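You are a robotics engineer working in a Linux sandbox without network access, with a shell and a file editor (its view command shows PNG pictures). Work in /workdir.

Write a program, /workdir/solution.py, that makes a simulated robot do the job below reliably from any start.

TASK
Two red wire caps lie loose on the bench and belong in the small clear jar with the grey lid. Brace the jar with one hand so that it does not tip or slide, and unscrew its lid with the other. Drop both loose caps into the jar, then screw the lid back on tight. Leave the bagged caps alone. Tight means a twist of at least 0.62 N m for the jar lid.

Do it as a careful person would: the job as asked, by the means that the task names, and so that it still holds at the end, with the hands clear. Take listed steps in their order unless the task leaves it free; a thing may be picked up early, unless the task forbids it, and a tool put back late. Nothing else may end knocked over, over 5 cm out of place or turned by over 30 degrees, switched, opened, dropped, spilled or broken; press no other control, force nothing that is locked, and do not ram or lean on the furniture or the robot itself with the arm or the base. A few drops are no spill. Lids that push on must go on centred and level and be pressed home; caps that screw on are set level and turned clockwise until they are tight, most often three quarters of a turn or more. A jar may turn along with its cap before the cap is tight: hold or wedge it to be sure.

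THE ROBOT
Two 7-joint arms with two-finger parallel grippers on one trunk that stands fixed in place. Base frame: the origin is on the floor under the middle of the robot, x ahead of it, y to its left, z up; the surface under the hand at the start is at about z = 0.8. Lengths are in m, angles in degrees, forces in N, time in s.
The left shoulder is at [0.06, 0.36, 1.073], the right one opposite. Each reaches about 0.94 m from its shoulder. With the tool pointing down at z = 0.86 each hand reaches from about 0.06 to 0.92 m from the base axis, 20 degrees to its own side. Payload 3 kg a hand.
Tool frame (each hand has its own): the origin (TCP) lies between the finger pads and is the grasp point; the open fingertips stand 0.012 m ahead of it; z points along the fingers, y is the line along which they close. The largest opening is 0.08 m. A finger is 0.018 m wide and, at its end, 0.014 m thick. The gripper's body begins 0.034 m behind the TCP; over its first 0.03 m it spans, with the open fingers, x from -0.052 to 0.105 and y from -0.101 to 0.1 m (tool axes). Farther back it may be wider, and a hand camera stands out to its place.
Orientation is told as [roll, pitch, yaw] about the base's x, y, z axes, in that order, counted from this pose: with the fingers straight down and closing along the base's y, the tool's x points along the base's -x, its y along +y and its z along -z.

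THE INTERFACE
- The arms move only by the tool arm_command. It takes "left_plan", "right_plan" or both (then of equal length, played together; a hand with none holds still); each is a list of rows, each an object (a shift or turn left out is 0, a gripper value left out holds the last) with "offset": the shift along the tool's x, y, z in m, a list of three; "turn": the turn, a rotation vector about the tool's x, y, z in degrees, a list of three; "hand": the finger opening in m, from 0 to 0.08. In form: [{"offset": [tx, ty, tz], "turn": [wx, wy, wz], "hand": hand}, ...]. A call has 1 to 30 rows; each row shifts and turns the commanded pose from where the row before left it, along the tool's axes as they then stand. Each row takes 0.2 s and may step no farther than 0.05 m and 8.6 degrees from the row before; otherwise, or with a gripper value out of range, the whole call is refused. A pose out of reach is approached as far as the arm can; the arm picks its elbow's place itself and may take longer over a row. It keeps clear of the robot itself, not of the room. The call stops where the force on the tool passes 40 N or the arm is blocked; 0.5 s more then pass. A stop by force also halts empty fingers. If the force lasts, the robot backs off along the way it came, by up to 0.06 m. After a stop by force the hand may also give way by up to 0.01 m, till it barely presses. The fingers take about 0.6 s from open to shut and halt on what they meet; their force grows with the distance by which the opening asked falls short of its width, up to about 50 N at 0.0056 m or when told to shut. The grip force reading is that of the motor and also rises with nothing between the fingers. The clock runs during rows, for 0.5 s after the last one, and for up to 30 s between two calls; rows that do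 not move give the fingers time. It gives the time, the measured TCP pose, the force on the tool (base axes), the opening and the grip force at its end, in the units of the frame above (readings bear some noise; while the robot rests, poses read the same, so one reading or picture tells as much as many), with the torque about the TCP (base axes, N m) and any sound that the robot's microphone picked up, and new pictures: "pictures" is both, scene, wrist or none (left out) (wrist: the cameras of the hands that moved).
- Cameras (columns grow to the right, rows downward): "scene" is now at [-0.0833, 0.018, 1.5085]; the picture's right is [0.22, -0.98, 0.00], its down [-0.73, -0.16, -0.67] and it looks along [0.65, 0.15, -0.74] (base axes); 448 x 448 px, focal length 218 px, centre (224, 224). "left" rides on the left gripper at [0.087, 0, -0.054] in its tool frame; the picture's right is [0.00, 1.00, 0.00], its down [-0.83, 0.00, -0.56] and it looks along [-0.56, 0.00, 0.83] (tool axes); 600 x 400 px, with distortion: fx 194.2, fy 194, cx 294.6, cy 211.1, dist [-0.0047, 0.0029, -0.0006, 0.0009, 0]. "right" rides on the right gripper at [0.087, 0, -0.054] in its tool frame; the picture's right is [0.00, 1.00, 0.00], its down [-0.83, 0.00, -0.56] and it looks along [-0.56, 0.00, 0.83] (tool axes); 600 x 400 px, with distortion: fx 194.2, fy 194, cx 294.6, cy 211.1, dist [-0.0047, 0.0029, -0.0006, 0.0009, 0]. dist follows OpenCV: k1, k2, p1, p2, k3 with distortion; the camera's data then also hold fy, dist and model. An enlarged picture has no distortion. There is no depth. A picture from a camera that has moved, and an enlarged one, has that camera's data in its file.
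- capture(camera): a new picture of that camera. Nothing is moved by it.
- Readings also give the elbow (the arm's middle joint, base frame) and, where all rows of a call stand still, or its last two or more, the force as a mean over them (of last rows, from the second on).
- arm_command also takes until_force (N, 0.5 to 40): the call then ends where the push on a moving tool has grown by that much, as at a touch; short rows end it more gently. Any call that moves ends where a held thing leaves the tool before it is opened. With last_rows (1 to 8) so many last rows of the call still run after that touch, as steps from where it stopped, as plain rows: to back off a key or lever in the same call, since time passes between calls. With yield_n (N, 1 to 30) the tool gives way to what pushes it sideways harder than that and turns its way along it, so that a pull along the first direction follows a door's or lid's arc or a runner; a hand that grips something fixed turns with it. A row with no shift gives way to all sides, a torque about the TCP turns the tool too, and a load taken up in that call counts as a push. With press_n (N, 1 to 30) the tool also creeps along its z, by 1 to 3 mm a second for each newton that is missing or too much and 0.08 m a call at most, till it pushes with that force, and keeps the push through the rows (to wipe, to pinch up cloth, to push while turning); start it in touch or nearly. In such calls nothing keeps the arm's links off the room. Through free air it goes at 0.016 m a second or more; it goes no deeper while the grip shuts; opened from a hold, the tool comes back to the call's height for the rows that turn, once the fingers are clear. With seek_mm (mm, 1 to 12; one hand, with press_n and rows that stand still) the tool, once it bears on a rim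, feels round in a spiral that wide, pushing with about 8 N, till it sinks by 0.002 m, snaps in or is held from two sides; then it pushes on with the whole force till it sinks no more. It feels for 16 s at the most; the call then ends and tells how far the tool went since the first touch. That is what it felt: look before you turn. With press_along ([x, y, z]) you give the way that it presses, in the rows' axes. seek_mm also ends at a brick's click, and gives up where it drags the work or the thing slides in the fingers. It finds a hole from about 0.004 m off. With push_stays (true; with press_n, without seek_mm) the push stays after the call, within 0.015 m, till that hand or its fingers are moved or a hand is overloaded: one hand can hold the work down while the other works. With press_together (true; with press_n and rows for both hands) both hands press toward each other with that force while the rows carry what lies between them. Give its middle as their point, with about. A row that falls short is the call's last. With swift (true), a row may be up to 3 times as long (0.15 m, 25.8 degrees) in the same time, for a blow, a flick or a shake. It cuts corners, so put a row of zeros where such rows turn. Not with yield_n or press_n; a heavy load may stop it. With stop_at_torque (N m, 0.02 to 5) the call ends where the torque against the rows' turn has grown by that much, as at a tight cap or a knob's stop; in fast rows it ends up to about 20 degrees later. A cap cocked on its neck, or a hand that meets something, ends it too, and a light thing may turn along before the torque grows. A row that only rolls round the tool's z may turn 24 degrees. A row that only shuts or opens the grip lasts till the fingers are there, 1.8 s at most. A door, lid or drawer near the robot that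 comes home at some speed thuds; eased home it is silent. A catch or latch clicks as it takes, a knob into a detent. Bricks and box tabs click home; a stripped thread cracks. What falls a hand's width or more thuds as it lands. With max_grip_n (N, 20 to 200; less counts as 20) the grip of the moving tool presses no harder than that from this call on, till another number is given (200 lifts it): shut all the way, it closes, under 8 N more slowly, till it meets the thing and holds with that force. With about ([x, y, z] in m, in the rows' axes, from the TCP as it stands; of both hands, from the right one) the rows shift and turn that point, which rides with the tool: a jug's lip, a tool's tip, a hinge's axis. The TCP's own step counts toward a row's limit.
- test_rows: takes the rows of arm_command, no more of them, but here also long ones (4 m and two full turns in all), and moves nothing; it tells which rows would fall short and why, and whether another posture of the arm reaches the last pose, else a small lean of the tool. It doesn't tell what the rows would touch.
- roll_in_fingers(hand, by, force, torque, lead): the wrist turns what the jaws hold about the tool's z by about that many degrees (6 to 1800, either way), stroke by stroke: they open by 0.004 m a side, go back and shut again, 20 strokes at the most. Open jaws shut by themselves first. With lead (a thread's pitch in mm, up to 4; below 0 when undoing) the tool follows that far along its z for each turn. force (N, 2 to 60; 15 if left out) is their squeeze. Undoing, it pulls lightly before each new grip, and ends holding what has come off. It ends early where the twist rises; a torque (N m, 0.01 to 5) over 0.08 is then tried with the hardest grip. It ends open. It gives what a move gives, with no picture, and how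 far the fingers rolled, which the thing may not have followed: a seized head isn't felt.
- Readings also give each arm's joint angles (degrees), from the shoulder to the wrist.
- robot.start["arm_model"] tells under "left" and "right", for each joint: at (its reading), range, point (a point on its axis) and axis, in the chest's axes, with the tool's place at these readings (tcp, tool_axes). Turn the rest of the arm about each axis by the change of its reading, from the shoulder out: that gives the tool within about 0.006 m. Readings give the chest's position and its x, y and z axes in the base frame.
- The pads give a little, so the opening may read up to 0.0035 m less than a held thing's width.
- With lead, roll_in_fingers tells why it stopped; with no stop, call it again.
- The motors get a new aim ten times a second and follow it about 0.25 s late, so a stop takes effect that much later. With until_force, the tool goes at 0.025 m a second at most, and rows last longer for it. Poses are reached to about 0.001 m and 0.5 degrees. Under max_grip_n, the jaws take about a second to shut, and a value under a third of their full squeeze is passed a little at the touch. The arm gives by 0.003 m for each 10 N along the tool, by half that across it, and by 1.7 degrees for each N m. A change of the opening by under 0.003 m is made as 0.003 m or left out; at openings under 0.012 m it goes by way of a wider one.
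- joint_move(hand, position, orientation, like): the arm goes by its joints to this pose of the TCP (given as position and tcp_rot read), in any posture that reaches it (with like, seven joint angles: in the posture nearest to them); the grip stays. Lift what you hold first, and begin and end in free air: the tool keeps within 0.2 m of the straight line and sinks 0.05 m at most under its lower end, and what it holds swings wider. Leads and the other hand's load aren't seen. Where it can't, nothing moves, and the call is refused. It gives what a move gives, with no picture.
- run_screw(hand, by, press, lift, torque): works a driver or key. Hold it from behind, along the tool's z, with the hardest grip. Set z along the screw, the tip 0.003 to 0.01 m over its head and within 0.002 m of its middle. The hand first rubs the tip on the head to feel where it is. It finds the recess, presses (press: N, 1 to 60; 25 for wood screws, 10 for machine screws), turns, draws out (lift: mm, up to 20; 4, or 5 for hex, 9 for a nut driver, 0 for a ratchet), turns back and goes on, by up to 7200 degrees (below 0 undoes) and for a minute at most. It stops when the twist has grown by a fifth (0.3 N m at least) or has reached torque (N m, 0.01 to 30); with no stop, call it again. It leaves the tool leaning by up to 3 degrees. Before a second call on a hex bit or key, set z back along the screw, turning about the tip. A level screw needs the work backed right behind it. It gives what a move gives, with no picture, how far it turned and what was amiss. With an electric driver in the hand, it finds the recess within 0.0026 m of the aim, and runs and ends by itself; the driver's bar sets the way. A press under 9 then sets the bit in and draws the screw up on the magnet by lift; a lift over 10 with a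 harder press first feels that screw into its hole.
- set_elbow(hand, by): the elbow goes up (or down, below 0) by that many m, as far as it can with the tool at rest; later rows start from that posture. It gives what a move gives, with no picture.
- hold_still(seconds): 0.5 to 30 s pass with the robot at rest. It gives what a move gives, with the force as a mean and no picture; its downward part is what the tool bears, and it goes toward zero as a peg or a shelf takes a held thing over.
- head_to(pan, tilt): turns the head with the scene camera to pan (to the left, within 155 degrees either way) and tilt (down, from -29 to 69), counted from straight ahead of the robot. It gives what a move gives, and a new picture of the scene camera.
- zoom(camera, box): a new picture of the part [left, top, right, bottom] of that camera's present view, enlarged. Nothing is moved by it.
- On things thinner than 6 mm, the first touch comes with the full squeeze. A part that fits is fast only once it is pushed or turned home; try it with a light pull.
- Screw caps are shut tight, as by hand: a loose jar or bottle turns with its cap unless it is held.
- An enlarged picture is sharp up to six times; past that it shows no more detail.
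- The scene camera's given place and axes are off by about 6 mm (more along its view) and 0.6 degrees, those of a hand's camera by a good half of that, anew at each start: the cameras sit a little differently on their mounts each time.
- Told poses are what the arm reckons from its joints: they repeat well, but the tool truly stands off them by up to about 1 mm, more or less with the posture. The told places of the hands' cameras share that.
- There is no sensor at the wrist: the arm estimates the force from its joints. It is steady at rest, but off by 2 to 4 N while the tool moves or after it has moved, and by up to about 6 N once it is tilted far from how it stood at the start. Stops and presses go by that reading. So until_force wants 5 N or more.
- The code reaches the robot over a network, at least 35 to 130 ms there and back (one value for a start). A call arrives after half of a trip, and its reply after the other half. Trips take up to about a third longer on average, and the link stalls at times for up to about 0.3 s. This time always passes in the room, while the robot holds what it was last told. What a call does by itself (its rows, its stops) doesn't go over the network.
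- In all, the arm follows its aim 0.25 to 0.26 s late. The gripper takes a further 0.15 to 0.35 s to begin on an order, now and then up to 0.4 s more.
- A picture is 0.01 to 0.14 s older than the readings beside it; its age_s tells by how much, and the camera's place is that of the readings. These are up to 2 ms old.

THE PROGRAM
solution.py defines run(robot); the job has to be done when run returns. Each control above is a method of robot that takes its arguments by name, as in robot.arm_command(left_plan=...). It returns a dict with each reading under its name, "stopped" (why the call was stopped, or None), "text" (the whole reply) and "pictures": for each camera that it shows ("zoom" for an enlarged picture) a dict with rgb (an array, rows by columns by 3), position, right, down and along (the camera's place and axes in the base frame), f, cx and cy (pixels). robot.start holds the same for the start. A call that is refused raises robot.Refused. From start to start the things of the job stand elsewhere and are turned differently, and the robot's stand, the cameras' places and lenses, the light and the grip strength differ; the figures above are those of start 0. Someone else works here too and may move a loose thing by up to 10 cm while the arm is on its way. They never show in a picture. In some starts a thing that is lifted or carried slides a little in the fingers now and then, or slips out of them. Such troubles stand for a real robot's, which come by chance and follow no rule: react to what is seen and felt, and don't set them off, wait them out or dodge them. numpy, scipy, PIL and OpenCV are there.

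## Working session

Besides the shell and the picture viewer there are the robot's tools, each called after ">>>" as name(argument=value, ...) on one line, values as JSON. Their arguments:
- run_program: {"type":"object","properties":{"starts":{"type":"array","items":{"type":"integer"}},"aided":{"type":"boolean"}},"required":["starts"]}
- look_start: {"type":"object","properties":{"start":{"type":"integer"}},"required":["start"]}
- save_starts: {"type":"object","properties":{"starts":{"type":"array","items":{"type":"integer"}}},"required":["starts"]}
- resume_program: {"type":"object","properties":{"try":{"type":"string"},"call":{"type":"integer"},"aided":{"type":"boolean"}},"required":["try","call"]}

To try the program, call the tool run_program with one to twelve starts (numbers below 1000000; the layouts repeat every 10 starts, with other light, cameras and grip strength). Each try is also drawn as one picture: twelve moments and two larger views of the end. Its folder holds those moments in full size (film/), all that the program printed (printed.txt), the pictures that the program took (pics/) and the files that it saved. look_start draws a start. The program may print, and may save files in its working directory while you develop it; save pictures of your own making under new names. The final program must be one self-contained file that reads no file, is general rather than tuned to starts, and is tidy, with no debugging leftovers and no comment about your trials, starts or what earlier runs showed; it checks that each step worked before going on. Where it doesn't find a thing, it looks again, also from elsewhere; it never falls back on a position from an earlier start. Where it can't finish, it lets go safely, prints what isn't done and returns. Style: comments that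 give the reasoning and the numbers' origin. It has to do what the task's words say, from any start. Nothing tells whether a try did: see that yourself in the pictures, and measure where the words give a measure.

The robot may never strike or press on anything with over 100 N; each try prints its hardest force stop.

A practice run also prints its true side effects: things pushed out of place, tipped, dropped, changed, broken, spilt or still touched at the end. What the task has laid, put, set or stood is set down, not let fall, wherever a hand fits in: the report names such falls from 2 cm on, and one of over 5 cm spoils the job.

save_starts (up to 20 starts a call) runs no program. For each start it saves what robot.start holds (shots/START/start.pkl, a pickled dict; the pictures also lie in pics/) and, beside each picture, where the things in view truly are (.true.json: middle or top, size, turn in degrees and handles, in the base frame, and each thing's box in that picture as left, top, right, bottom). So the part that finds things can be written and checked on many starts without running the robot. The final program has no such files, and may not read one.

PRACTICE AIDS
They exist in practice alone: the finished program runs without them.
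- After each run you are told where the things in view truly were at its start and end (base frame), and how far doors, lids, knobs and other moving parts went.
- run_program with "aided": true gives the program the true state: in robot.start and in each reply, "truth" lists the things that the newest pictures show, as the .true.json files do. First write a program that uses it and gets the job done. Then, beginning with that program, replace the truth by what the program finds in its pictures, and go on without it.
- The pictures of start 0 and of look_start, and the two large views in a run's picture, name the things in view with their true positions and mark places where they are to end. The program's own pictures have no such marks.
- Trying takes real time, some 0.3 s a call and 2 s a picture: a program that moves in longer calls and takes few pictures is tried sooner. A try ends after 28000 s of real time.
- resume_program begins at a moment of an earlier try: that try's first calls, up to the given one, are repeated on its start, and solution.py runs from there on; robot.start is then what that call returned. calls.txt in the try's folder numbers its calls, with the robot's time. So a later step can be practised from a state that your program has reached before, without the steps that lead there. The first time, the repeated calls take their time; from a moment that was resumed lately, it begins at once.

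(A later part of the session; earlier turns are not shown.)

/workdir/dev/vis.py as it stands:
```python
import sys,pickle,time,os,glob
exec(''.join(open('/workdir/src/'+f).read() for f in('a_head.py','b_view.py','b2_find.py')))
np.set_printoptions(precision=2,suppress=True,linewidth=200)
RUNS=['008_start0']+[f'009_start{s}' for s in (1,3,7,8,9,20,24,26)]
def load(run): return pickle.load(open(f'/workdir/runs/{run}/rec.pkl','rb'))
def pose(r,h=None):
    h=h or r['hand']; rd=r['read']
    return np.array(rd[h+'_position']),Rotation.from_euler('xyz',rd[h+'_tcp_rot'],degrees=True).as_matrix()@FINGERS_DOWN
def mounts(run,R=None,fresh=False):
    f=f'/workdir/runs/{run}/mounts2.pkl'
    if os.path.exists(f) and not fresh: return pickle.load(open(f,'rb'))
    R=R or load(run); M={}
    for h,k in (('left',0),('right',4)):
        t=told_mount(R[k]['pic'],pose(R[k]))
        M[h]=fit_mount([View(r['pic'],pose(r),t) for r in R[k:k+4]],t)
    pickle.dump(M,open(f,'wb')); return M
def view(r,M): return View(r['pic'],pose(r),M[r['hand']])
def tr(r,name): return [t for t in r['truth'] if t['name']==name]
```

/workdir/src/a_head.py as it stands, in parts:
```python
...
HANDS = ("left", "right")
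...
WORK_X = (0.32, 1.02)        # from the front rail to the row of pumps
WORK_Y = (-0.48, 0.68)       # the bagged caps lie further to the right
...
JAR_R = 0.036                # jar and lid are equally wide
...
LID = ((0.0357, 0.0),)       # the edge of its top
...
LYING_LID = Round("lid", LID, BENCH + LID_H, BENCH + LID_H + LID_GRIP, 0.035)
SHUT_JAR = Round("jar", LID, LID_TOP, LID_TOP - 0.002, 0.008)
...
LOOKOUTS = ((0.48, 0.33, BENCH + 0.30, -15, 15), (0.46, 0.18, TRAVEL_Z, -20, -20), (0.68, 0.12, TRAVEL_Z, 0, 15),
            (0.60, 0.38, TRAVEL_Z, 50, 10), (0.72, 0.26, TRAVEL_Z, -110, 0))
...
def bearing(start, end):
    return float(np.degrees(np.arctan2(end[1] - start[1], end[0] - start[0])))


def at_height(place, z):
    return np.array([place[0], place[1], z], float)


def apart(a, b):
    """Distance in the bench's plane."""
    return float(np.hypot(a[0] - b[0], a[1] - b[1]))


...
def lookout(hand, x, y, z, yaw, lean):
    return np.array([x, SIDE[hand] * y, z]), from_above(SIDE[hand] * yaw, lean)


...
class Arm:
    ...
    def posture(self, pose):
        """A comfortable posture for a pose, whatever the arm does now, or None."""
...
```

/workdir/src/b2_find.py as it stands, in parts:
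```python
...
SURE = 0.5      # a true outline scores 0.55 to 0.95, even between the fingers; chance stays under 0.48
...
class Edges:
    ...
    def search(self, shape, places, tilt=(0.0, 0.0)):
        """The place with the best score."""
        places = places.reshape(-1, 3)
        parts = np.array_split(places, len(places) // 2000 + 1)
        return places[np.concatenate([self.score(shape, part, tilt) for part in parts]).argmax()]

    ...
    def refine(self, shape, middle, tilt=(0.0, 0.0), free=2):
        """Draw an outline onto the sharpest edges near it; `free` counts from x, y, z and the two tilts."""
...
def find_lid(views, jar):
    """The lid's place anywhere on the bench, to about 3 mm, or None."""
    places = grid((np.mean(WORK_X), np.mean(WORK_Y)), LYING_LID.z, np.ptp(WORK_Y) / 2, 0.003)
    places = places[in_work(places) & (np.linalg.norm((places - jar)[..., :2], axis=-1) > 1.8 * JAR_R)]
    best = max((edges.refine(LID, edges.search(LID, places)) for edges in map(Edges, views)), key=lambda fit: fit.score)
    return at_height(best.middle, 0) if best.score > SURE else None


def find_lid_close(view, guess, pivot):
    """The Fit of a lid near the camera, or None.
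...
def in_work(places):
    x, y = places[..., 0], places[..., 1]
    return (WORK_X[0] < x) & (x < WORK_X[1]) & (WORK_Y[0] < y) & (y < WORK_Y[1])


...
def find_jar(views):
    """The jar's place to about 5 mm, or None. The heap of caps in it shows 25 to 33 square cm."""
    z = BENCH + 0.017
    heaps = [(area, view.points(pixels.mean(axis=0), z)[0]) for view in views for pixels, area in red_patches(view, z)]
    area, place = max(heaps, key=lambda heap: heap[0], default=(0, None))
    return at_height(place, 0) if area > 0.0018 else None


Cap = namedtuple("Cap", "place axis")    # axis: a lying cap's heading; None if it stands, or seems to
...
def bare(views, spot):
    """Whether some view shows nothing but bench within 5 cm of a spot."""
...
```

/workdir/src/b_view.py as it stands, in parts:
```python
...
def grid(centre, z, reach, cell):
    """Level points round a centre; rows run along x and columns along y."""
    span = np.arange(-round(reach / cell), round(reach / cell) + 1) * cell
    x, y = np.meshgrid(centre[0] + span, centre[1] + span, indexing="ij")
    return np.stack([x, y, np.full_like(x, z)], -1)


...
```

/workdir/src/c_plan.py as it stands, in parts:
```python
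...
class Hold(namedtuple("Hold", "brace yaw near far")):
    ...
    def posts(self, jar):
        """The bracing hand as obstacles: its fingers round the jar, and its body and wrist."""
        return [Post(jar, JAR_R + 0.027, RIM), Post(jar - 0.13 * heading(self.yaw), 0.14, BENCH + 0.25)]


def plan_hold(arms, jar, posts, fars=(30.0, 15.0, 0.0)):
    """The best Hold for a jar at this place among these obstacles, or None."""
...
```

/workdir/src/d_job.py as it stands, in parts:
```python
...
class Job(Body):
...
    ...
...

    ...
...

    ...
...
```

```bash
Reach = namedtuple("Reach", "hand rotation joints")


def fits(pose, opening, posts):
    """Whether a hand in this pose clears the obstacles, the bench and the cords."""
    points = hand_points(pose, opening)
    high = points[points[:, 2] > BENCH + 0.08]
    return (room(points, posts) > MARGIN and points[:len(HAND_SHELL), 2].min() > BENCH + MARGIN
            and high[:, 0].max() < max(CORDS_X + 0.02, pose[0][0] + 0.04))


def leaning(outward, leans, across=None):
    """Rotations from above, the upright ones that face outward from the shoulder first.

    With `across`, only those that close within 15 degrees of square to that heading.
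    """
    yaws = outward + np.arange(-180, 180, 20) if across is None else across + np.array([0, 180, -15, 15, 165, 195])
    options = [(abs(lean) * 5 + abs((yaw - outward + 180) % 360 - 180), yaw, lean) for lean in leans for yaw in yaws]
    return [from_above(yaw, lean) for _, yaw, lean in sorted(options)]


def nearest_first(arms, place):
    return sorted(arms.items(), key=lambda item: apart(item[1].shoulder, place))


def cap_pose(place, rotation):
    """The pose to grip a cap in: the lowest corner of the fingertips 2 mm over the bench."""
    return at_height(place, BENCH + 0.002 + np.abs(rotation[2]) @ (0.009, 0, 0.012)), rotation


def plan_cap(arms, cap, jar, posts):
    """The Reach for a cap and the rotation in which to let it go over the jar, or None."""
    for hand, arm in nearest_first(arms, cap.place):
        for drop in leaning(bearing(arm.shoulder, jar), (0, 15, 30))[:30]:
            mouth = [(at_height(jar, z), drop) for z in (MOUTH_Z, RIM)]
            if arm.follow(arm.posture(mouth[0]), mouth) is not None:
                break
        else:
            continue
        for rotation in leaning(bearing(arm.shoulder, cap.place), (0, 15, -30, -45), cap.axis):
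            pose = cap_pose(cap.place, rotation)
            if fits(pose, CAP_OPENING, posts):
                joints = arm.posture((at_height(cap.place, TRAVEL_Z), rotation))
                if arm.follow(joints, [pose, (at_height(cap.place, MOUTH_Z), rotation), *mouth]) is not None:
                    return Reach(hand, rotation, joints), drop
    return None


def plan_lid(arms, hold, jar, place, posts):
    """The Reach in which the lid hand lays the lid at a place, or takes it up from there; or None."""
    arm, start = arms[hold.turner], hold.aside(jar, HOVER_Z)
    joints = arm.posture(hold.aside(jar, TRAVEL_Z))
    for swing in (0, 30, 60, -30, 90, -60):
        rotation = from_above(np.mean(hold.swing) + SIDE[hold.turner] * swing, LID_LEAN)
        over, down, up = ((at_height(place, z), rotation) for z in (HOVER_Z, LYING_LID.grip, TRAVEL_Z))
        if all(fits(pose, OPEN, posts + hold.posts(jar)) for pose in (between(start, over, 0.5), down)):
            postures = arm.follow(joints, [start, over, down, up])
            if postures is not None:
                return Reach(hold.turner, rotation, postures[-1])
    return None


def plan_shift(arms, thing, start, end, posts):
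    """The Reach for carrying a Round thing straight from start to end without turning it, or None."""
    way = np.linspace(at_height(start, thing.grip), at_height(end, thing.grip), 9)
    # Its underside keeps 15 mm from what it cannot pass over, or at least comes no nearer.
    taller = [post for post in posts if post.top > BENCH + thing.lift - MARGIN]
    if room(np.linspace(start, end, 30), taller) < min(JAR_R + 0.015, room(start[None], taller) - 0.001):
        return None
    for hand, arm in nearest_first(arms, (start + end) / 2):
        for rotation in leaning(bearing(arm.shoulder, start), (0, -30, -45, -60)):
            if all(fits((position, rotation), OPEN, posts) for position in way):
                joints = arm.posture((at_height(start, TRAVEL_Z), rotation))
                if arm.follow(joints, [(at, rotation) for at in (way[0], way[-1], at_height(end, TRAVEL_Z))]):
                    return Reach(hand, rotation, joints)
    return None
EOF
python3 - <<'EOF'
p='/workdir/src/a_head.py'; s=open(p).read()
s=s.replace('''OPEN = 0.08

HOVER_Z''','''OPEN = 0.08
CAP_OPENING = 0.04           # takes a cap whichever way it lies

MARGIN = 0.006               # kept from obstacles, whose places are known to about 4 mm
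MOUTH_Z = RIM + 0.07         # from here a hand's camera sees the whole ring past a held cap
HOVER_Z''')
open(p,'w').write(s)
EOF
cat > src/d_job.py <<'EOF'


# ------------------------------------------------------------------ moving

class Body:
    """The robot's controls, in terms of poses."""

    def __init__(self, robot):
        self.robot = robot
        self.now = robot.start      # the newest readings
        self.arms = {hand: Arm(robot.start, hand) for hand in HANDS}
        self.mounts = {}            # how each camera sits on its hand
        self.trails = {}            # for each hand that is shut, the way it has come since

    def pose(self, hand):
        turn = Rotation.from_euler("xyz", self.now[hand + "_tcp_rot"], degrees=True)
        return np.array(self.now[hand + "_position"]), turn.as_matrix() @ FINGERS_DOWN

    def shifted(self, hand, shift):
        position, rotation = self.pose(hand)
        return position + shift, rotation

    def miss(self, hand, pose):
        """How far a hand is off a pose; a degree counts as 1.7 mm, as at the body's ends."""
        position, rotation = self.pose(hand)
        return max(np.linalg.norm(position - pose[0]), 0.1 * np.linalg.norm(turn_vector(rotation.T @ pose[1])))

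    def opening(self, hand):
        return self.now[hand + "_opening"]

    def holding(self, hand):
        return hand in self.trails and self.opening(hand) > CAP_R

    def look(self, hand):
        picture, pose = self.robot.capture(camera=hand)["pictures"][hand], self.pose(hand)
        return View(picture, pose, self.mounts.setdefault(hand, told_mount(picture, pose)))

    def play(self, hand, rows, **options):
        """Run rows, 30 to a call; returns why they were stopped, if they were."""
        for first in range(0, len(rows), 30):
            self.now = self.robot.arm_command(**{hand + "_plan": rows[first:first + 30]}, **options)
            if self.now["stopped"]:
                return self.now["stopped"]
        return None

    def glide(self, hand, *poses, pace=0.03, turn=8.0, **options):
        """Go through poses along straight lines, by `pace` and `turn` a row at most."""
        rows, last = [], self.pose(hand)
        for pose in poses:
            start, count = last, steps_between(last, pose, pace, turn)
            for index in range(count):
                ahead = between(start, pose, (index + 1) / count)
                rows.append({"offset": (last[1].T @ (ahead[0] - last[0])).tolist(),
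                             "turn": np.degrees(turn_vector(last[1].T @ ahead[1])).tolist()})
                last = ahead
        return self.play(hand, rows, **options)

    def move(self, hand, *poses, within=0.004, **options):
        """Glide through free air, and make sure of getting there."""
        stopped = self.glide(hand, *poses, **options)
        for _ in range(2):
            if not stopped and within < self.miss(hand, poses[-1]) < 0.02:
                stopped = self.glide(hand, poses[-1])
        if stopped or self.miss(hand, poses[-1]) > 0.004:
            raise Again(f"the {hand} hand did not get where it should ({stopped or 'out of reach'})")

    def creep(self, hand, pose):
        """Move close to things: slowly, exactly, and no further at a bump."""
        self.move(hand, pose, pace=0.005, within=0.0012, until_force=BUMP)

    def travel(self, hand, pose, joints=None):
        """Go by the joints from one pose at travelling height to another."""
        if self.miss(hand, pose) < 0.004:
            return
        joints = self.arms[hand].posture(pose) if joints is None else joints
        with warnings.catch_warnings():
            warnings.simplefilter("ignore")     # any split of roll and yaw will do at gimbal lock
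            angles = Rotation.from_matrix(pose[1] @ FINGERS_DOWN).as_euler("xyz", degrees=True)
        like = {} if joints is None else {"like": joints.tolist()}
        self.now = self.robot.joint_move(hand=hand, position=pose[0].tolist(), orientation=angles.tolist(), **like)
        if self.now["stopped"] or self.miss(hand, pose) > 0.01:
            raise Again(f"the {hand} arm did not get where it should ({self.now['stopped']})")

    def rest(self, hand):
        """Take an empty hand straight up, open it, and go to its first lookout."""
        position, rotation = self.pose(hand)
        if position[2] < TRAVEL_Z - 0.01:
            self.glide(hand, (position + 0.02 * UP, rotation), (at_height(position, TRAVEL_Z), rotation))
        if self.opening(hand) < OPEN - 0.003:
            self.trails.pop(hand, None)
            self.play(hand, [{"hand": OPEN}])
        self.travel(hand, lookout(hand, *LOOKOUTS[0]))

    def grip(self, hand, name, widths=(0.058, 0.076), force=200):
        """Shut the fingers on a thing, and tell by its width that they have it.

        Jar and lid read 0.068 to 0.072, and the jar's neck about 7 mm less.
        """
        self.trails[hand] = []
        self.play(hand, [{"hand": 0.0}], max_grip_n=force)
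        if not widths[0] < self.opening(hand) < widths[1]:
            raise Again(f"the {name} is not in the grip")

    def release(self, hand):
        """Open by 12 mm, which the jar's mouth has room for."""
        self.trails.pop(hand, None)
        self.play(hand, [{"hand": min(self.opening(hand) + 0.012, OPEN)}])

    def carry(self, hand, *poses, pace=0.02, **options):
        """Move with a thing in the hand, noting the way back."""
        for pose in poses:
            self.trails[hand].append(self.pose(hand))
            self.move(hand, pose, pace=pace, **options)
            if not self.holding(hand):
                raise Again(f"the {hand} hand has lost what it held")

    def set_down(self, hand, pose):
        """Lower a held thing until it stands, at most 3 mm past the pose, and let go."""
        self.glide(hand, (pose[0] - 0.003 * UP, pose[1]), pace=0.002, until_force=TOUCH)
        if not self.holding(hand):
            raise Again(f"the {hand} hand has lost what it held")
        self.release(hand)

    def back_out(self, hand):
        """Put what a hand still holds back where it came from, and go to rest."""
        if self.holding(hand):
            trail = self.trails[hand]
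            while len(trail) > 1 and self.holding(hand):
                self.glide(hand, trail.pop(), pace=0.005, until_force=BUMP)
            if trail and self.holding(hand):
                self.glide(hand, trail.pop(), pace=0.003, until_force=TOUCH)
            self.release(hand)
        self.rest(hand)

    def calibrate(self, hand):
        """Measure how the hand's camera sits; where the bench's grain does not tell, try elsewhere."""
        for x, y in ((0.58, 0.25), (0.62, 0.15), (0.56, 0.36)):
            self.travel(hand, lookout(hand, x, y, TRAVEL_Z, 0, 0))
            views = [self.look(hand)]
            for pose in ((x, y, TRAVEL_Z, -80, 0), (x, y, TRAVEL_Z, 80, 0), (x + 0.08, y, TRAVEL_Z - 0.04, 0, -25)):
                self.move(hand, lookout(hand, *pose), turn=8.5)
                views.append(self.look(hand))
            self.rest(hand)
            mount = fit_mount(views, self.mounts[hand])
            if mount is not None:
                self.mounts[hand] = mount
                return
        print(f"The {hand} camera's mount could not be measured; going by its told place.")


# ----------------------------------------------------------------- the job

def seated(lid):
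    """Whether a lid sits on the thread. Lying on the rim it is 10 mm high, and hanging on it 6 degrees off level."""
    return lid.middle[2] < LID_TOP + 0.005 and lid.slant < 3


class Job(Body):
    """The steps of the job, and what is known of the things."""

    def __init__(self, robot):
        super().__init__(robot)
        self.views = []             # the newest views over the bench
        self.jar = None             # where the jar stands
        self.home = None            # where it stood, if it had to be moved
        self.lid = None             # where the lid lies; None while it is on the jar
        self.tight = True           # the jar comes shut
        self.hold = None            # the newest Hold
        self.braced = False
        self.caps = []              # the loose caps in sight
        self.passed_over = []       # places with no cap on a closer look, or one out of reach
        self.dropped = 0            # caps let go in the jar
        self.missing = 0            # caps that no lookout shows

    @property
    def jar_now(self):
        return SHUT_JAR if self.lid is None else OPEN_JAR

    def posts(self, but=None):
        """What stands on the bench, but for the thing at the given place."""
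        posts = [Post(cap.place, CAP_H / 2, BENCH + CAP_H) for cap in self.caps]
        posts.append(Post(self.jar, JAR_R, LID_TOP + 0.003))
        if self.lid is not None:
            posts.append(Post(self.lid, JAR_R, BENCH + LID_H))
        return [post for post in posts if but is None or apart(post.place, but) > 0.001]

    def free(self, spots, but):
        """Those spots in the middle of the bench that leave a hand room all round, the bare ones first."""
        spots = [spot for spot in spots if 0.50 < spot[0] < 0.80 and abs(spot[1]) < 0.42
                 and room(spot[None], self.posts(but)) > 0.11]
        return sorted(spots, key=lambda spot: not bare(self.views, spot))

    # -- looking

    def survey(self):
        """Find the jar, its lid and the loose caps, from more and more places while one is missing."""
        self.views, sought = [], LOOSE_CAPS - self.dropped
        for place in LOOKOUTS:
            for hand in HANDS:
                self.travel(hand, lookout(hand, *place))
                self.views.append(self.look(hand))
                self.rest(hand)
            jar = find_jar(self.views)
            if jar is not None:
                lid = None if self.lid is None else find_lid(self.views, jar)
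                caps = [cap for cap in find_caps(self.views, jar)
                        if all(apart(cap.place, spot) > 0.015 for spot in self.passed_over)]
                if (lid is None) == (self.lid is None) and len(caps) >= sought - self.missing:
                    break
        if jar is None or (lid is None) != (self.lid is None):
            raise Trouble(f"the {'jar' if jar is None else 'lid'} is nowhere to be seen")
        self.jar, self.lid, self.caps, self.missing = jar, lid, caps, max(sought - len(caps), 0)

    def locate(self, hand, thing, place):
        """A Round thing's exact place, seen from close by."""
        seen = find_round(self.look(hand), thing, place)
        if seen is None or apart(seen, place) > 0.015:
            raise Again(f"the {thing.name} is not where it was")
        return seen

    def see_lid(self, top=None):
        """The Fit of the lid on the braced jar, or of one held with its top near that point."""
        guess = at_height(self.jar, LID_TOP) if top is None else top
        lid = find_lid_close(self.look(self.hold.brace), guess, self.pose(self.hold.turner)[1][:, 1])
        if lid is None:
            raise Again("the lid is not where it should be")
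        return lid

    # -- moving the jar or the lid about

    def pick_up(self, thing, place, reach):
        """Come down on a Round thing, looking on the way, and grip it; returns its exact place."""
        hand, rotation, joints = reach
        self.travel(hand, (at_height(place, TRAVEL_Z), rotation), joints)
        for height in (0.08, 0.04):
            self.move(hand, (at_height(place, thing.grip + height), rotation))
            place = self.locate(hand, thing, place)
        self.move(hand, (at_height(place, thing.grip + 0.025), rotation), within=0.001)
        self.creep(hand, (at_height(place, thing.grip), rotation))
        self.grip(hand, thing.name)
        return place

    def shift(self, thing, place, spots):
        """Set a Round thing down on the first of the spots that it can be carried to."""
        for spot in spots:
            reach = plan_shift(self.arms, thing, place, spot, self.posts(but=place))
            if reach is not None:
                place = self.pick_up(thing, place, reach)
                self.carry(reach.hand, *((at_height(at, thing.grip + thing.lift), reach.rotation) for at in (place, spot)),
                           pace=0.01)
                self.set_down(reach.hand, (at_height(spot, thing.grip), reach.rotation))
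                self.rest(reach.hand)
                return
        raise Trouble(f"the {thing.name} cannot be brought where it is needed")

    def move_jar(self):
        """Bring the jar to the nearest spot where both hands can work at it with long strokes."""
        if self.home is None:
            self.home = self.jar
        spots = sorted(grid((0.64, 0), 0, 0.24, 0.04).reshape(-1, 3), key=lambda spot: apart(spot, self.jar))
        self.shift(self.jar_now, self.jar, (spot for spot in self.free(spots, but=self.jar)
                                            if plan_hold(self.arms, spot, self.posts(but=self.jar), fars=[30.0])))

    # -- bracing

    def choose_hold(self):
        """The Hold used before while it still works, since the lid lies to suit it; else the best, or None."""
        posts = self.posts(but=self.jar)
        if self.braced or self.hold and rate_hold(self.arms, self.hold, self.jar, posts) is not None:
            return self.hold
        return plan_hold(self.arms, self.jar, posts)

    def brace(self, hold):
        """Grip the jar from the side, looking at it all the way: the fingers pass it by only 4 mm."""
        if self.braced:
            return
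        self.hold, hand = hold, hold.brace
        self.travel(hand, hold.brace_pose(self.jar, 0.13, TRAVEL_Z))
        self.move(hand, hold.brace_pose(self.jar, 0.10, LID_TOP + 0.06))        # still wholly over the jar
        rough = find_jar([self.look(hand)])
        if rough is None or apart(rough, self.jar) > 0.02:
            raise Again("the jar is not where it was")
        for back, z in ((0.085, LID_TOP), (0.065, BRACE_Z), (0.04, BRACE_Z)):
            self.creep(hand, hold.brace_pose(self.jar, back, z))
            self.jar = self.locate(hand, self.jar_now, self.jar)
        self.creep(hand, hold.brace_pose(self.jar))
        self.grip(hand, "jar")
        self.braced = True
        self.jar = self.locate(hand, self.jar_now, self.jar)

    def unbrace(self):
        hand, self.braced = self.hold.brace, False
        self.release(hand)
        self.glide(hand, self.shifted(hand, -0.075 * heading(self.hold.yaw)), pace=0.015)
        self.rest(hand)

    # -- working the lid on the braced jar

    def reach_lid(self):
        hold = self.hold
        self.travel(hold.turner, hold.aside(self.jar, TRAVEL_Z))
        self.move(hold.turner, hold.aside(self.jar, HOVER_Z + 0.015), hold.lid_pose(self.jar, HOVER_Z + 0.01))

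    def leave_lid(self):
        hold = self.hold
        self.move(hold.turner, self.shifted(hold.turner, 0.025 * UP), hold.lid_pose(self.jar, HOVER_Z + 0.005),
                  hold.aside(self.jar, HOVER_Z + 0.015), pace=0.015)
        self.rest(hold.turner)

    def surround_lid(self, yaw):
        """Bring the open fingers round the lid, at this yaw; returns the lid's Fit."""
        hold, lid = self.hold, self.see_lid()
        if seated(lid):
            self.jar = at_height(lid.middle, 0)     # the jar rolls a few mm in the grip under a hard twist
        z, grip_z = self.pose(hold.turner)[0][2], lid.middle[2] + LID_GRIP
        if z > grip_z + 0.005:
            self.move(hold.turner, hold.lid_pose(lid.middle, z, yaw), within=0.001)
            self.creep(hold.turner, hold.lid_pose(lid.middle, grip_z, yaw))
        else:
            self.move(hold.turner, hold.lid_pose(lid.middle, grip_z, yaw), within=0.0012)
        return lid

    def unscrew(self):
        """Turn the lid loose stroke by stroke, following its rise, and lift it off."""
        hold, hand, (first, last) = self.hold, self.hold.turner, self.hold.swing
        self.tight = False
        for turned in np.arange(last - first, 3 * THREAD, last - first):
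            lid = self.surround_lid(first)
            self.grip(hand, "lid")
            end = hold.lid_pose(lid.middle, lid.middle[2] + LID_GRIP + PITCH * (last - first), last)
            stopped = self.glide(hand, end, turn=7)
            if stopped:
                raise Again(f"the lid hand did not finish its stroke ({stopped})")
            # The first stroke loses up to 35 degrees to the give of arms and pads.
            if turned > THREAD + 35 or not seated(lid):
                self.trails[hand].append(end)
                stuck = self.glide(hand, (at_height(end[0], HOVER_Z), end[1]), pace=0.003, until_force=TOUCH + 1)
                if self.opening(hand) < JAR_R:
                    raise Again("the lid has slipped out of the fingers")
                if not stuck:
                    return
                self.glide(hand, end, pace=0.003, until_force=2 * BUMP)
            self.release(hand)
        raise Trouble("the lid does not come off")

    def set_lid_on(self):
        """Centre and level the lid that hovers over the jar by sight, and set it on the neck."""
        hand = self.hold.turner
        top = self.pose(hand)[0] - LID_GRIP * UP
        resting = LID_TOP + PITCH * THREAD      # its top when it sits on the start of the thread
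        for height in (0.016, 0.012):           # its skirt ends 4 mm over the rim at the last
            lid, (position, rotation) = self.see_lid(top), self.pose(hand)
            if lid.slant > 8:                   # righting more would bring the hands too close
                raise Again("the lid has tipped in the fingers")
            level, top = Rotation.from_rotvec([*-lid.tilt, 0]).as_matrix(), at_height(self.jar, resting + height)
            self.carry(hand, (top + level @ (position - lid.middle), level @ rotation), pace=0.005, within=0.0008)
        self.set_down(hand, self.shifted(hand, -height * UP))
        self.lid = None

    def twist(self):
        """The clockwise twist on the lid: the mean of what the two arms feel."""
        return (self.now[self.hold.turner + "_wrist_torque"][2] - self.now[self.hold.brace + "_wrist_torque"][2]) / 2

    def tighten(self):
        """Screw the lid on; returns whether it is then tight, all the way down and level.

        The twist reads true only at rest, so the lid is turned in steps. It
        rises by 0.055 N m a degree at the end, hence the small last steps.
        """
        hand, (first, last) = self.hold.turner, self.hold.swing
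        strained = 0
        for _ in np.arange(0, 2 * THREAD, last - first):
            if not seated(self.surround_lid(last)):
                return False
            idle, yaw, twist, press = self.twist(), last, 0, 0.001      # 1 mm down presses with about 3 N
            self.grip(hand, "lid")
            axis = self.pose(hand)[1].T @ UP
            while yaw > first + 2:
                step = min(yaw - first, 8 if twist < 0.4 else 3)
                stopped = self.play(hand, [{"turn": (-step * axis).tolist(),
                                            "offset": (-(PITCH * step + press) * axis).tolist()}])
                if stopped:
                    raise Again(f"the lid hand did not finish its stroke ({stopped})")
                yaw, twist, press = yaw - step, self.twist() - idle, 0
                # Over 0.8 for long without rising further, it is tight and the jar turns along.
                strained += step if twist > 0.8 else 0
                if twist >= TIGHT or strained > 20:
                    self.release(hand)
                    lid = self.see_lid()
                    return lid.middle[2] < LID_TOP + 0.0018 and lid.slant < 2
            self.release(hand)
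        return False

    # -- the three steps of the job

    def lid_spots(self, hold):
        """Spots for the lid, each with its Reach; first those beyond the jar from the bracing hand."""
        spots = [self.jar + distance * heading(hold.yaw + off)
                 for off in (0, 25, -25, 50, -50, 75, -75, 100, -100) for distance in (0.16, 0.20)]
        for spot in self.free(spots, but=self.lid):
            reach = plan_lid(self.arms, hold, self.jar, spot, self.posts(but=self.lid))
            if reach is not None:
                yield spot, reach

    def open_jar(self):
        hold = self.choose_hold()
        spot, reach = next(self.lid_spots(hold), (None, None)) if hold else (None, None)
        if spot is None:
            self.move_jar()
            return
        self.brace(hold)
        self.reach_lid()
        self.unscrew()
        self.carry(hold.turner, hold.aside(self.jar, HOVER_Z),
                   *((at_height(spot, z), reach.rotation) for z in (HOVER_Z, LYING_LID.grip + 0.012)))
        self.set_down(hold.turner, (at_height(spot, LYING_LID.grip), reach.rotation))
        self.lid = spot
        self.rest(hold.turner)
        self.unbrace()

    def grip_cap(self, cap):
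        """Grip a cap across its length; returns the hand and its rotation for the drop, or None."""
        posts = self.posts(but=cap.place)
        for last_try in (False, False, True):
            plan = plan_cap(self.arms, cap, self.jar, posts)
            if plan is None:
                return None
            (hand, rotation, joints), drop = plan
            self.travel(hand, (at_height(cap.place, TRAVEL_Z), rotation), joints)
            self.play(hand, [{"hand": CAP_OPENING}])
            for height in (0.12, 0.06):
                self.move(hand, (at_height(cap.place, BENCH + height), rotation))
                near = [seen for seen in find_caps([self.look(hand)], self.jar) if apart(seen.place, cap.place) < 0.02]
                if not near:
                    self.passed_over.append(cap.place)
                    raise Again("the cap is not where it was")
                cap = near[0]
            if last_try or cap.axis is None or askew(cap.axis, bearing((0, 0), rotation[:, 0])) < 25:
                break
            self.rest(hand)
        self.creep(hand, cap_pose(cap.place, rotation))
        self.grip(hand, "cap", (CAP_R, CAP_H + 0.004), force=20)        # the lightest grip there is
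        return hand, drop

    def fetch_cap(self):
        cap = min(self.caps, key=lambda cap: apart(cap.place, self.jar))
        gripped = self.grip_cap(cap)
        if gripped is None:
            if apart(cap.place, self.jar) < 0.13:       # the jar is in the hand's way
                self.move_jar()
            else:
                self.passed_over.append(cap.place)
            return
        hand, drop = gripped
        # Up to 0.25 from the jar it is carried just over the other things, so that a slip is no fall.
        low = self.shifted(hand, 0.035 * UP)
        share = 1 - 0.25 / apart(low[0], self.jar)
        way = [low, between(low, (at_height(self.jar, low[0][2]), drop), share)] if share > 0.1 else [low]
        self.carry(hand, *way, (at_height(way[-1][0], RIM + 0.04), way[-1][1]))
        for _ in range(3):
            self.carry(hand, (at_height(self.jar, MOUTH_Z), drop))
            view = self.look(hand)
            mouth = find_round(view, OPEN_JAR, self.jar)
            if mouth is not None:
                break
            rough = find_jar([view, self.look(OTHER[hand])])
            self.jar = self.jar if rough is None else rough
        else:
            raise Again("the jar's mouth is not to be seen")
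        self.jar = mouth
        self.carry(hand, (at_height(mouth, RIM + 0.02), drop), within=0.0015)
        if self.opening(hand) < 2.5 * CAP_R:        # round a cap held by its ends the fingers would not fit in
            self.carry(hand, (at_height(mouth, RIM - 0.002), drop), pace=0.004, until_force=BUMP)
        self.release(hand)
        self.dropped += 1
        self.rest(hand)

    def close_jar(self):
        hold = self.choose_hold()
        if hold is None:
            self.move_jar()
            return
        if self.lid is None:
            self.brace(hold)
            self.reach_lid()
        else:
            reach = plan_lid(self.arms, hold, self.jar, self.lid, self.posts(but=self.lid))
            if reach is None:
                self.shift(LYING_LID, self.lid, (spot for spot, _ in self.lid_spots(hold)))
                return
            self.brace(hold)
            self.lid = self.pick_up(LYING_LID, self.lid, reach)
            self.carry(hold.turner, (at_height(self.lid, HOVER_Z), reach.rotation), hold.aside(self.jar, HOVER_Z),
                       hold.lid_pose(self.jar, HOVER_Z, hold.swing[1]))
            self.set_lid_on()
        for retry in range(4):
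            if retry:
                self.unscrew()
                self.set_lid_on()
            self.tight = self.tighten()
            if self.tight:
                self.leave_lid()
                self.unbrace()
                return
        raise Trouble("the lid does not go on straight")

    # -- going through them

    def next_step(self):
        """Look at how things stand, and return the step that is due, or None."""
        if not self.braced:
            self.survey()
        if self.caps:
            return self.open_jar if self.lid is None else self.fetch_cap
        if not self.tight:
            return self.close_jar
        if self.home is not None and apart(self.jar, self.home) > 0.015:
            return lambda: self.shift(SHUT_JAR, self.jar, [self.home])
        return None

    def recover(self):
        """Free the hands after a setback. The jar stays braced if the lid is on it, which may be loose."""
        self.now = self.robot.hold_still(seconds=1.5)       # a fallen thing comes to rest, empty fingers shut
        for hand in HANDS:
            if not (self.braced and hand == self.hold.brace):
                self.back_out(hand)
        if self.braced:
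            try:
                self.see_lid()
                self.lid = None
            except Again:
                self.lid = self.jar     # off the jar; the next survey tells where
            if self.lid is not None or not self.holding(self.hold.brace):
                self.unbrace()

    def work(self):
        for hand in HANDS:
            self.rest(hand)
        for hand in HANDS:
            self.calibrate(hand)
        setback = False
        for _ in range(20):     # with no setback it takes 5 rounds, or 7 if the jar has to be moved
            try:
                if setback:
                    self.recover()
                step = self.next_step()
                if step is None:
                    return
                step()
                setback = False
            except (Again, self.robot.Refused) as why:
                print(f"Looking again, since {why}.")
                setback = True
        raise Trouble("there were too many setbacks")

    def undone(self):
        items = ((self.dropped < LOOSE_CAPS or self.caps, "not both loose caps are known to be in the jar"),
                 (not self.tight, "the lid is not screwed on tight"),
                 (self.home is not None and apart(self.jar, self.home) > 0.015, "the jar is not back in its place"))
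        return [text for due, text in items if due]


def run(robot):
    job = Job(robot)
    try:
        job.work()
    except Exception as why:        # whatever the cause, nothing is left in the hands
        print(f"Giving up, since {why}.")
        try:
            job.recover()
            if job.braced:
                job.unbrace()
        except (Again, robot.Refused) as why:
            print(f"The hands could not be cleared, since {why}.")
    undone = job.undone()
    print("Not done: " + "; ".join(undone) + "." if undone else "Both caps are in the jar, and its lid is tight.")
EOF
cat > dev/hook.py <<'EOF'


# ======================= dev hook (record only) =======================
import pickle,sys,io,contextlib,traceback,time as _time
np.set_printoptions(precision=4,suppress=True,linewidth=200)
REC=[]; LAST={}; JOB=[]; LOG=io.StringIO()
def log(*a): print(f"[{JOB[0].now['time_s'] if JOB else 0:6.1f}]",*a,file=LOG)
def _mm(a): return np.round(np.asarray(a)*1000,1)
def _look(self,hand):
    if not JOB: JOB.append(self)
    r=self.robot.capture(camera=hand)
    T=[t for t in r.get('truth',[]) if t['name'] in('plastic jar','jar lid','wire cap')]
    tag=sys._getframe(1).f_code.co_name+'<'+sys._getframe(2).f_code.co_name
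    picture,pose=r['pictures'][hand],self.pose(hand)
    m=self.mounts.setdefault(hand,told_mount(picture,pose))
    REC.append(dict(tag=tag,hand=hand,pic=picture,truth=T,time=self.now['time_s'],open=self.lid is not None,mount=m,read={k:v for k,v in self.now.items() if k.startswith(('left_','right_'))}))
    LAST.clear()
    for t in T: LAST.setdefault(t['name'],[]).append(t)
    return View(picture,pose,m)
Body.look=_look
def _err(name,p,dz=None):
    if p is None or name not in LAST: return ''
    t=min(LAST[name],key=lambda t:apart(t['centre'],p)); e=np.array(p)-t['centre']
    return f"err {_mm(e[:2]) if dz is None else _mm(e-[0,0,dz])} true yaw {t['yaw']} tilt {t['tilt']}"
BEST=[0]
_refine=Edges.refine
def refine_(self,*a,**k):
    f=_refine(self,*a,**k); BEST.append(f.score); return f
Edges.refine=refine_
def wrap(name,show):
    f=globals()[name]
    def g(*a,**k):
        BEST[:]=[0]; t=_time.process_time(); r=f(*a,**k); log(f"#{len(REC)-1}",name,show(r,*a),f"{_time.process_time()-t:.1f}s"); return r
    globals()[name]=g
wrap('find_round',lambda r,v,th,g:f"{sys._getframe(3).f_code.co_name} {th.name} {r if r is None else r[:2]} sc {max(BEST):.2f} "+_err('jar lid' if th.shape==LID else 'plastic jar',r))
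wrap('find_lid',lambda r,*a:f"{r if r is None else r[:2]} sc {np.round(BEST[1:],2)} "+_err('jar lid',r))
wrap('find_jar',lambda r,*a:f"{r if r is None else r[:2]} "+_err('plastic jar',r))
wrap('find_caps',lambda r,*a:str([(c.place[:2].round(3).tolist(),None if c.axis is None else round(c.axis),_err('wire cap',c.place)) for c in r]))
wrap('find_lid_close',lambda r,*a:f"None {max(BEST):.2f}" if r is None else f"{r.middle[:2]} h {_mm(r.middle[2]-LID_TOP)} sl {r.slant:.1f} sc {r.score:.2f} n {len(BEST)//2} "+_err('jar lid',r.middle,.00675)+(f" jar {LAST['plastic jar'][0]['centre'][:2]} {LAST['plastic jar'][0]['yaw']}" if 'plastic jar' in LAST else ''))
wrap('fit_mount',lambda r,v,t:None if r is None else f"{_mm((r-t)[:3])} {np.degrees((r-t)[3:]).round(2)}")
wrap('plan_hold',lambda r,a,j,*x:f"{j[:2]} {r}")
def _rs(r):
    return r and f"{r.hand} z {r.rotation[:,2].round(2)} yaw {bearing((0,0),-r.rotation[:,0]):.0f}"
wrap('plan_cap',lambda r,*a:r and _rs(r[0]))
wrap('plan_lid',lambda r,a,h,j,p,*x:f"{p[:2]} {_rs(r)}")
wrap('plan_shift',lambda r,a,t,s,e,*x:f"{s[:2]}->{e[:2]} {_rs(r)}")
_play=Body.play
def play_(self,hand,rows,**o):
    r=_play(self,hand,rows,**o); c=sys._getframe(1).f_code.co_name; c2=sys._getframe(2).f_code.co_name
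    if r or c=='grip' or c2 in('unscrew','set_down'): log('  ',c,c2,hand,(r or '')[:90],self.pose(hand)[0],self.opening(hand),'F',self.now[hand+'_force'],f"tw {self.twist():.2f}" if self.braced else '',self.now.get('sound') or '')
    if c=='tighten': LOG.write(f" {self.now[hand+'_wrist_torque'][2]:.2f}/{-self.now[OTHER[hand]+'_wrist_torque'][2]:.2f}")
    return r
Body.play=play_
for _n in ('open_jar','fetch_cap','close_jar','move_jar','shift','recover','brace','unbrace','survey'):
    def _w(n=_n,f=getattr(Job,_n)):
        def g(self,*a,**k):
            log('==',n)
            try: return f(self,*a,**k)
            except Exception as e:
                log('!!',n,repr(e)[:200],*([] if isinstance(e,(Again,Trouble)) else [traceback.format_exc()])); raise
        setattr(Job,n,g)
    _w()
_run=run
def run(robot):
    try: _run(robot)
    finally:
        open('log.txt','w').write(LOG.getvalue()); pickle.dump(REC,open('rec.pkl','wb'))
        if JOB: print('t',JOB[0].now['time_s'],'cpu',round(_time.process_time()))
EOF
cat > build.sh <<'EOF'
#!/bin/sh
cd /workdir; cat src/a_head.py src/b_view.py src/b2_find.py src/c_plan.py src/d_job.py "$@" > solution.py; python3 -c "import ast;ast.parse(open('/workdir/solution.py').read())"; wc -l solution.py
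EOF
chmod +x build.sh; ./build.sh dev/hook.py; python3 -m pyflakes solution.py 2>&1 | head
```

```text
1403 solution.py
python3.13: No module named pyflakes
```

```bash
cd /workdir && cat > dev/p1.py <<'EOF'
import pickle,json,time,glob
exec(''.join(open('/workdir/src/'+f).read() for f in('a_head.py','b_view.py','b2_find.py','c_plan.py','d_job.py')))
np.set_printoptions(precision=3,suppress=True,linewidth=200)
class R: pass
def rs(r): return r and f"{r.hand} z {r.rotation[:,2].round(2)} yaw {bearing((0,0),-r.rotation[:,0]):.0f}"
for s in range(10):
    r=R(); r.start=pickle.load(open(f'/workdir/shots/{s}/start.pkl','rb')); j=Job(r)
    T={}
    for f in glob.glob(f'/workdir/shots/{s}/pics/*.true.json'):
        for t in json.load(open(f))['things']: T[t['name'],tuple(t['centre'])]=t
    j.jar=[at_height(k[1],0) for k in T if k[0]=='plastic jar'][0]; j.caps=[Cap(at_height(k[1],0),None) for k in T if k[0]=='wire cap']
    if s==0: print([(h,j.arms[h].posture(lookout(h,*L))) for h in HANDS for L in LOOKOUTS])
    t=time.process_time(); hold=j.choose_hold(); print(s,j.jar,hold,f'{time.process_time()-t:.1f}s')
    if hold is None:
        spots = sorted(grid((0.64, 0), 0, 0.24, 0.04).reshape(-1, 3), key=lambda spot: apart(spot, j.jar))
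        for spot in j.free(spots,but=j.jar):
            h=plan_hold(j.arms,spot,j.posts(but=j.jar),fars=[30.]); re=h and plan_shift(j.arms,SHUT_JAR,j.jar,spot,j.posts(but=j.jar)); print('   ',spot,h,rs(re),f'{time.process_time()-t:.1f}s')
            if re: break
        print('   back',rs(plan_shift(j.arms,SHUT_JAR,spot,j.jar,[]))); j.jar=spot; hold=h
    sp=list(j.lid_spots(hold)); print('   lid',len(sp),sp[0][0],rs(sp[0][1])); j.lid=sp[0][0]
    for c in j.caps:
        t=time.process_time(); p=plan_cap(j.arms,c,j.jar,j.posts(but=c.place)); print('   cap',c.place,p and rs(p[0]),p and p[1][:,2],f'{time.process_time()-t:.1f}s')
EOF
python3 dev/p1.py
```

```text
[('left', array([  4.118, -31.354,  -0.868, 149.398,   3.478,  47.299, -13.738])), ('left', array([ 23.944,  -4.119,  -0.234, 127.023,   1.273,  77.05 ,   3.183])), ('left', array([ 22.449,  15.738,  -0.361, 108.027,  -8.132,  42.57 ,  27.422])), ('left', array([ -1.47 ,  -1.538,   1.119, 128.585, -10.399,  46.899,  56.337])), ('left', array([   8.584,   22.836,    0.064,   93.288,   -0.033,   63.866, -101.369])), ('right', array([  4.084, -31.414,  -0.879, 149.448,   3.471,  47.318, -13.733])), ('right', array([ 23.93 ,  -4.164,  -0.253, 127.079,   1.278,  77.049,   3.196])), ('right', array([ 22.431,  15.692,  -0.38 , 108.096,  -8.124,  42.556,  27.428])), ('right', array([ -1.505,  -1.587,   1.106, 128.648, -10.395,  46.894,  56.333])), ('right', array([   8.566,   22.788,    0.039,   93.363,   -0.017,   63.848, -101.371]))]
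0 [ 0.663 -0.162  0.   ] Hold(brace='left', yaw=-75.87164379351515, near=38.0, far=30.0) 0.2s
   lid 10 [ 0.702 -0.317  0.   ] right z [-0.07  0.42 -0.91] yaw 100
   cap [0.544 0.478 0.   ] left z [ 0.  0. -1.] yaw 14 [ 0.196 -0.169 -0.966] 0.1s
   cap [0.747 0.234 0.   ] left z [ 0.  0. -1.] yaw -10 [ 0.196 -0.169 -0.966] 0.1s
1 [ 0.763 -0.117  0.   ] Hold(brace='left', yaw=-79.15737470807139, near=38.0, far=30.0) 0.2s
   lid 9 [ 0.793 -0.274  0.   ] right z [ 0.17  0.39 -0.91] yaw 67
   cap [0.679 0.259 0.   ] left z [ 0.  0. -1.] yaw -9 [ 0.414 -0.281 -0.866] 0.2s
   cap [0.75 0.31 0.  ] left z [ 0.  0. -1.] yaw -4 [ 0.414 -0.281 -0.866] 0.2s
2 [ 0.857 -0.044  0.   ] None 0.5s
    [ 0.76 -0.16  0.  ] None None 0.6s
    [0.76 0.08 0.  ] Hold(brace='right', yaw=97.15229514128234, near=38.0, far=30.0) left z [ 0.7  -0.08 -0.71] yaw 173 0.8s
   back left z [ 0.71 -0.02 -0.71] yaw 178
   lid 9 [0.74  0.239 0.   ] left z [ 0.08 -0.41 -0.91] yaw -79
   cap [0.641 0.358 0.   ] left z [ 0.  0. -1.] yaw -0 [ 0.  0. -1.] 0.0s
   cap [ 0.719 -0.038  0.   ] right z [ 0.  0. -1.] yaw 26 [ 0.219  0.138 -0.966] 0.1s
3 [ 0.53  -0.042  0.   ] Hold(brace='right', yaw=89.07423327286364, near=38.0, far=30.0) 0.2s
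   lid 5 [0.533 0.118 0.   ] left z [ 0.02 -0.42 -0.91] yaw -87
   cap [0.613 0.215 0.   ] left z [ 0.  0. -1.] yaw -15 [ 0.  0. -1.] 0.0s
   cap [0.659 0.3   0.   ] left z [ 0.  0. -1.] yaw -6 [ 0.  0. -1.] 0.0s
4 [0.465 0.017 0.   ] Hold(brace='left', yaw=-95.27709448250141, near=38.0, far=30.0) 0.2s
   lid 6 [ 0.519 -0.134  0.   ] right z [ 0.07  0.42 -0.91] yaw 81
   cap [0.627 0.116 0.   ] left z [ 0.  0. -1.] yaw -23 [ 0.  0. -1.] 0.0s
   cap [0.719 0.089 0.   ] left z [ 0.  0. -1.] yaw -22 [ 0.  0. -1.] 0.0s
5 [ 0.557 -0.05   0.   ] Hold(brace='right', yaw=86.95900505697422, near=38.0, far=30.0) 0.2s
   lid 6 [0.565 0.11  0.   ] left z [ 0.01 -0.42 -0.91] yaw -89
   cap [0.638 0.232 0.   ] left z [ 0.  0. -1.] yaw -12 [ 0.  0. -1.] 0.0s
   cap [0.826 0.193 0.   ] left z [ 0.25 -0.06 -0.97] yaw -12 [ 0.  0. -1.] 0.1s
6 [ 0.56 -0.21  0.  ] Hold(brace='right', yaw=81.70126328765804, near=38.0, far=30.0) 0.2s
   lid 7 [ 0.583 -0.052  0.   ] left z [-0.03 -0.42 -0.91] yaw -94
   cap [0.779 0.171 0.   ] left z [ 0.  0. -1.] yaw -15 [ 0.  0. -1.] 0.0s
   cap [ 0.793 -0.019  0.   ] right z [ 0.23  0.11 -0.97] yaw 25 [ 0.  0. -1.] 0.1s
7 [0.76  0.103 0.   ] Hold(brace='right', yaw=88.49317558790787, near=38.0, far=30.0) 0.2s
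   lid 1 [0.764 0.263 0.   ] left z [ 0.02 -0.42 -0.91] yaw -88
   cap [0.65  0.321 0.   ] left z [ 0.  0. -1.] yaw -4 [ 0.  0. -1.] 0.0s
   cap [0.578 0.175 0.   ] left z [ 0.  0. -1.] yaw -20 [ 0.  0. -1.] 0.0s
8 [0.698 0.015 0.   ] Hold(brace='right', yaw=85.45389069844238, near=38.0, far=30.0) 0.2s
   lid 7 [0.711 0.174 0.   ] left z [-0.   -0.42 -0.91] yaw -91
   cap [0.49  0.134 0.   ] left z [ 0.  0. -1.] yaw -28 [ 0.  0. -1.] 0.0s
   cap [0.654 0.378 0.   ] left z [ 0.  0. -1.] yaw 2 [ 0.  0. -1.] 0.0s
9 [ 0.551 -0.059  0.   ] Hold(brace='right', yaw=86.50454029751644, near=38.0, far=30.0) 0.2s
   lid 3 [0.712 0.06  0.   ] left z [ 0.   -0.42 -0.91] yaw -89
   cap [0.777 0.163 0.   ] left z [ 0.  0. -1.] yaw -15 [ 0.  0. -1.] 0.0s
   cap [0.563 0.063 0.   ] left z [ 0.  0. -1.] yaw -51 [ 0.  0. -1.] 0.0s
```

```bash
cd /workdir && cat > dev/v18.py <<'EOF'
exec(open('/workdir/dev/vis.py').read())
for run in RUNS[1:]:
    R=load(run); M=mounts(run,R)
    idx=[i for i,r in enumerate(R) if r['tag']=='survey' and r['hand']=='left']
    for i in (idx[0],idx[1]):
        V=[view(R[i],M),view(R[i+1],M)]; jar=find_jar(V)
        places = grid((np.mean(WORK_X), np.mean(WORK_Y)), LYING_LID.z, np.ptp(WORK_Y) / 2, 0.003)
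        places = places[in_work(places) & (np.linalg.norm((places - jar)[..., :2], axis=-1) > 1.8 * JAR_R)]
        t=time.process_time(); F=[e.refine(LID,e.search(LID,places)) for e in map(Edges,V)]
        L=(tr(R[i],'jar lid')+tr(R[i+1],'jar lid'))[0]['centre']
        print(run,R[i]['open'],[(round(f.score,2),f.middle[:2].round(3).tolist()) for f in F],L,f'{time.process_time()-t:.1f}s')
    if run[-2:] in('t1','20','t7'):
        for x in np.arange(.42,.9,.05): print(f'{x:.2f}',''.join('.' if bare(V,(x,y)) else '#' for y in np.arange(.7,-.7,-.025)))
EOF
python3 dev/v18.py
```

```text
009_start1 False [(0.62, [0.888, 0.653]), (0.56, [0.897, -0.047])] [0.763, -0.117, 0.894] 1.4s
009_start1 True [(0.86, [0.792, -0.274]), (0.95, [0.792, -0.273])] [0.793, -0.274, 0.807] 1.4s
0.42 ########################################################
0.47 ########################################################
0.52 ........................................................
0.57 ........................................................
0.62 ........................................................
0.67 ................####..................................##
0.72 ..............######........########...............#####
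0.77 ####..........###...........##########............######
0.82 ######.......................#########...........#######
0.87 ######.........................####..............#######
009_start3 False [(0.55, [0.825, 0.678]), (0.38, [0.843, 0.682])] [0.53, -0.042, 0.894] 1.7s
009_start3 True [(0.96, [0.532, 0.118]), (0.96, [0.532, 0.116])] [0.532, 0.117, 0.807] 1.5s
009_start7 False [(0.53, [0.872, 0.681]), (0.42, [0.877, 0.654])] [0.76, 0.103, 0.894] 1.3s
009_start7 True [(0.95, [0.765, 0.263]), (0.91, [0.765, 0.263])] [0.764, 0.263, 0.807] 1.2s
0.42 ########..........#####.###..................###########
0.47 ########################################################
0.52 ########################################################
0.57 ....................###.................................
0.62 ..............###...###.................................
0.67 ..............###.......................................
0.72 ................#####.########......................####
0.77 ................#####.########...................#######
0.82 ###...................#######...................########
0.87 ####...................###......................########
009_start8 False [(0.56, [0.885, 0.649]), (0.63, [0.789, 0.145])] [0.698, 0.015, 0.894] 1.3s
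009_start8 True [(0.96, [0.709, 0.175]), (0.96, [0.711, 0.175])] [0.711, 0.175, 0.807] 1.2s
009_start9 False [(0.59, [0.891, 0.65]), (0.42, [0.616, 0.036])] [0.551, -0.059, 0.894] 1.2sTraceback (most recent call last):
  File "/workdir/dev/v18.py", line 10, in <module>
    L=(tr(R[i],'jar lid')+tr(R[i+1],'jar lid'))[0]['centre']
      ~~~~~~~~~~~~~~~~~~~~~~~~~~~~~~~~~~~~~~~~~^^^
IndexError: list index out of range
```

```bash
cd /workdir && python3 - <<'EOF'
p='src/b2_find.py'; s=open(p).read()
s=s.replace('''    return at_height(best.middle, 0) if best.score > SURE else None


def find_lid_close''','''    # On the dark bench the lid scores over 0.85, and a roll of tape up to 0.63.
    return at_height(best.middle, 0) if best.score > 0.7 else None


def find_lid_close''')
open(p,'w').write(s)
EOF
./build.sh dev/hook.py
```

```text
1404 solution.py
```

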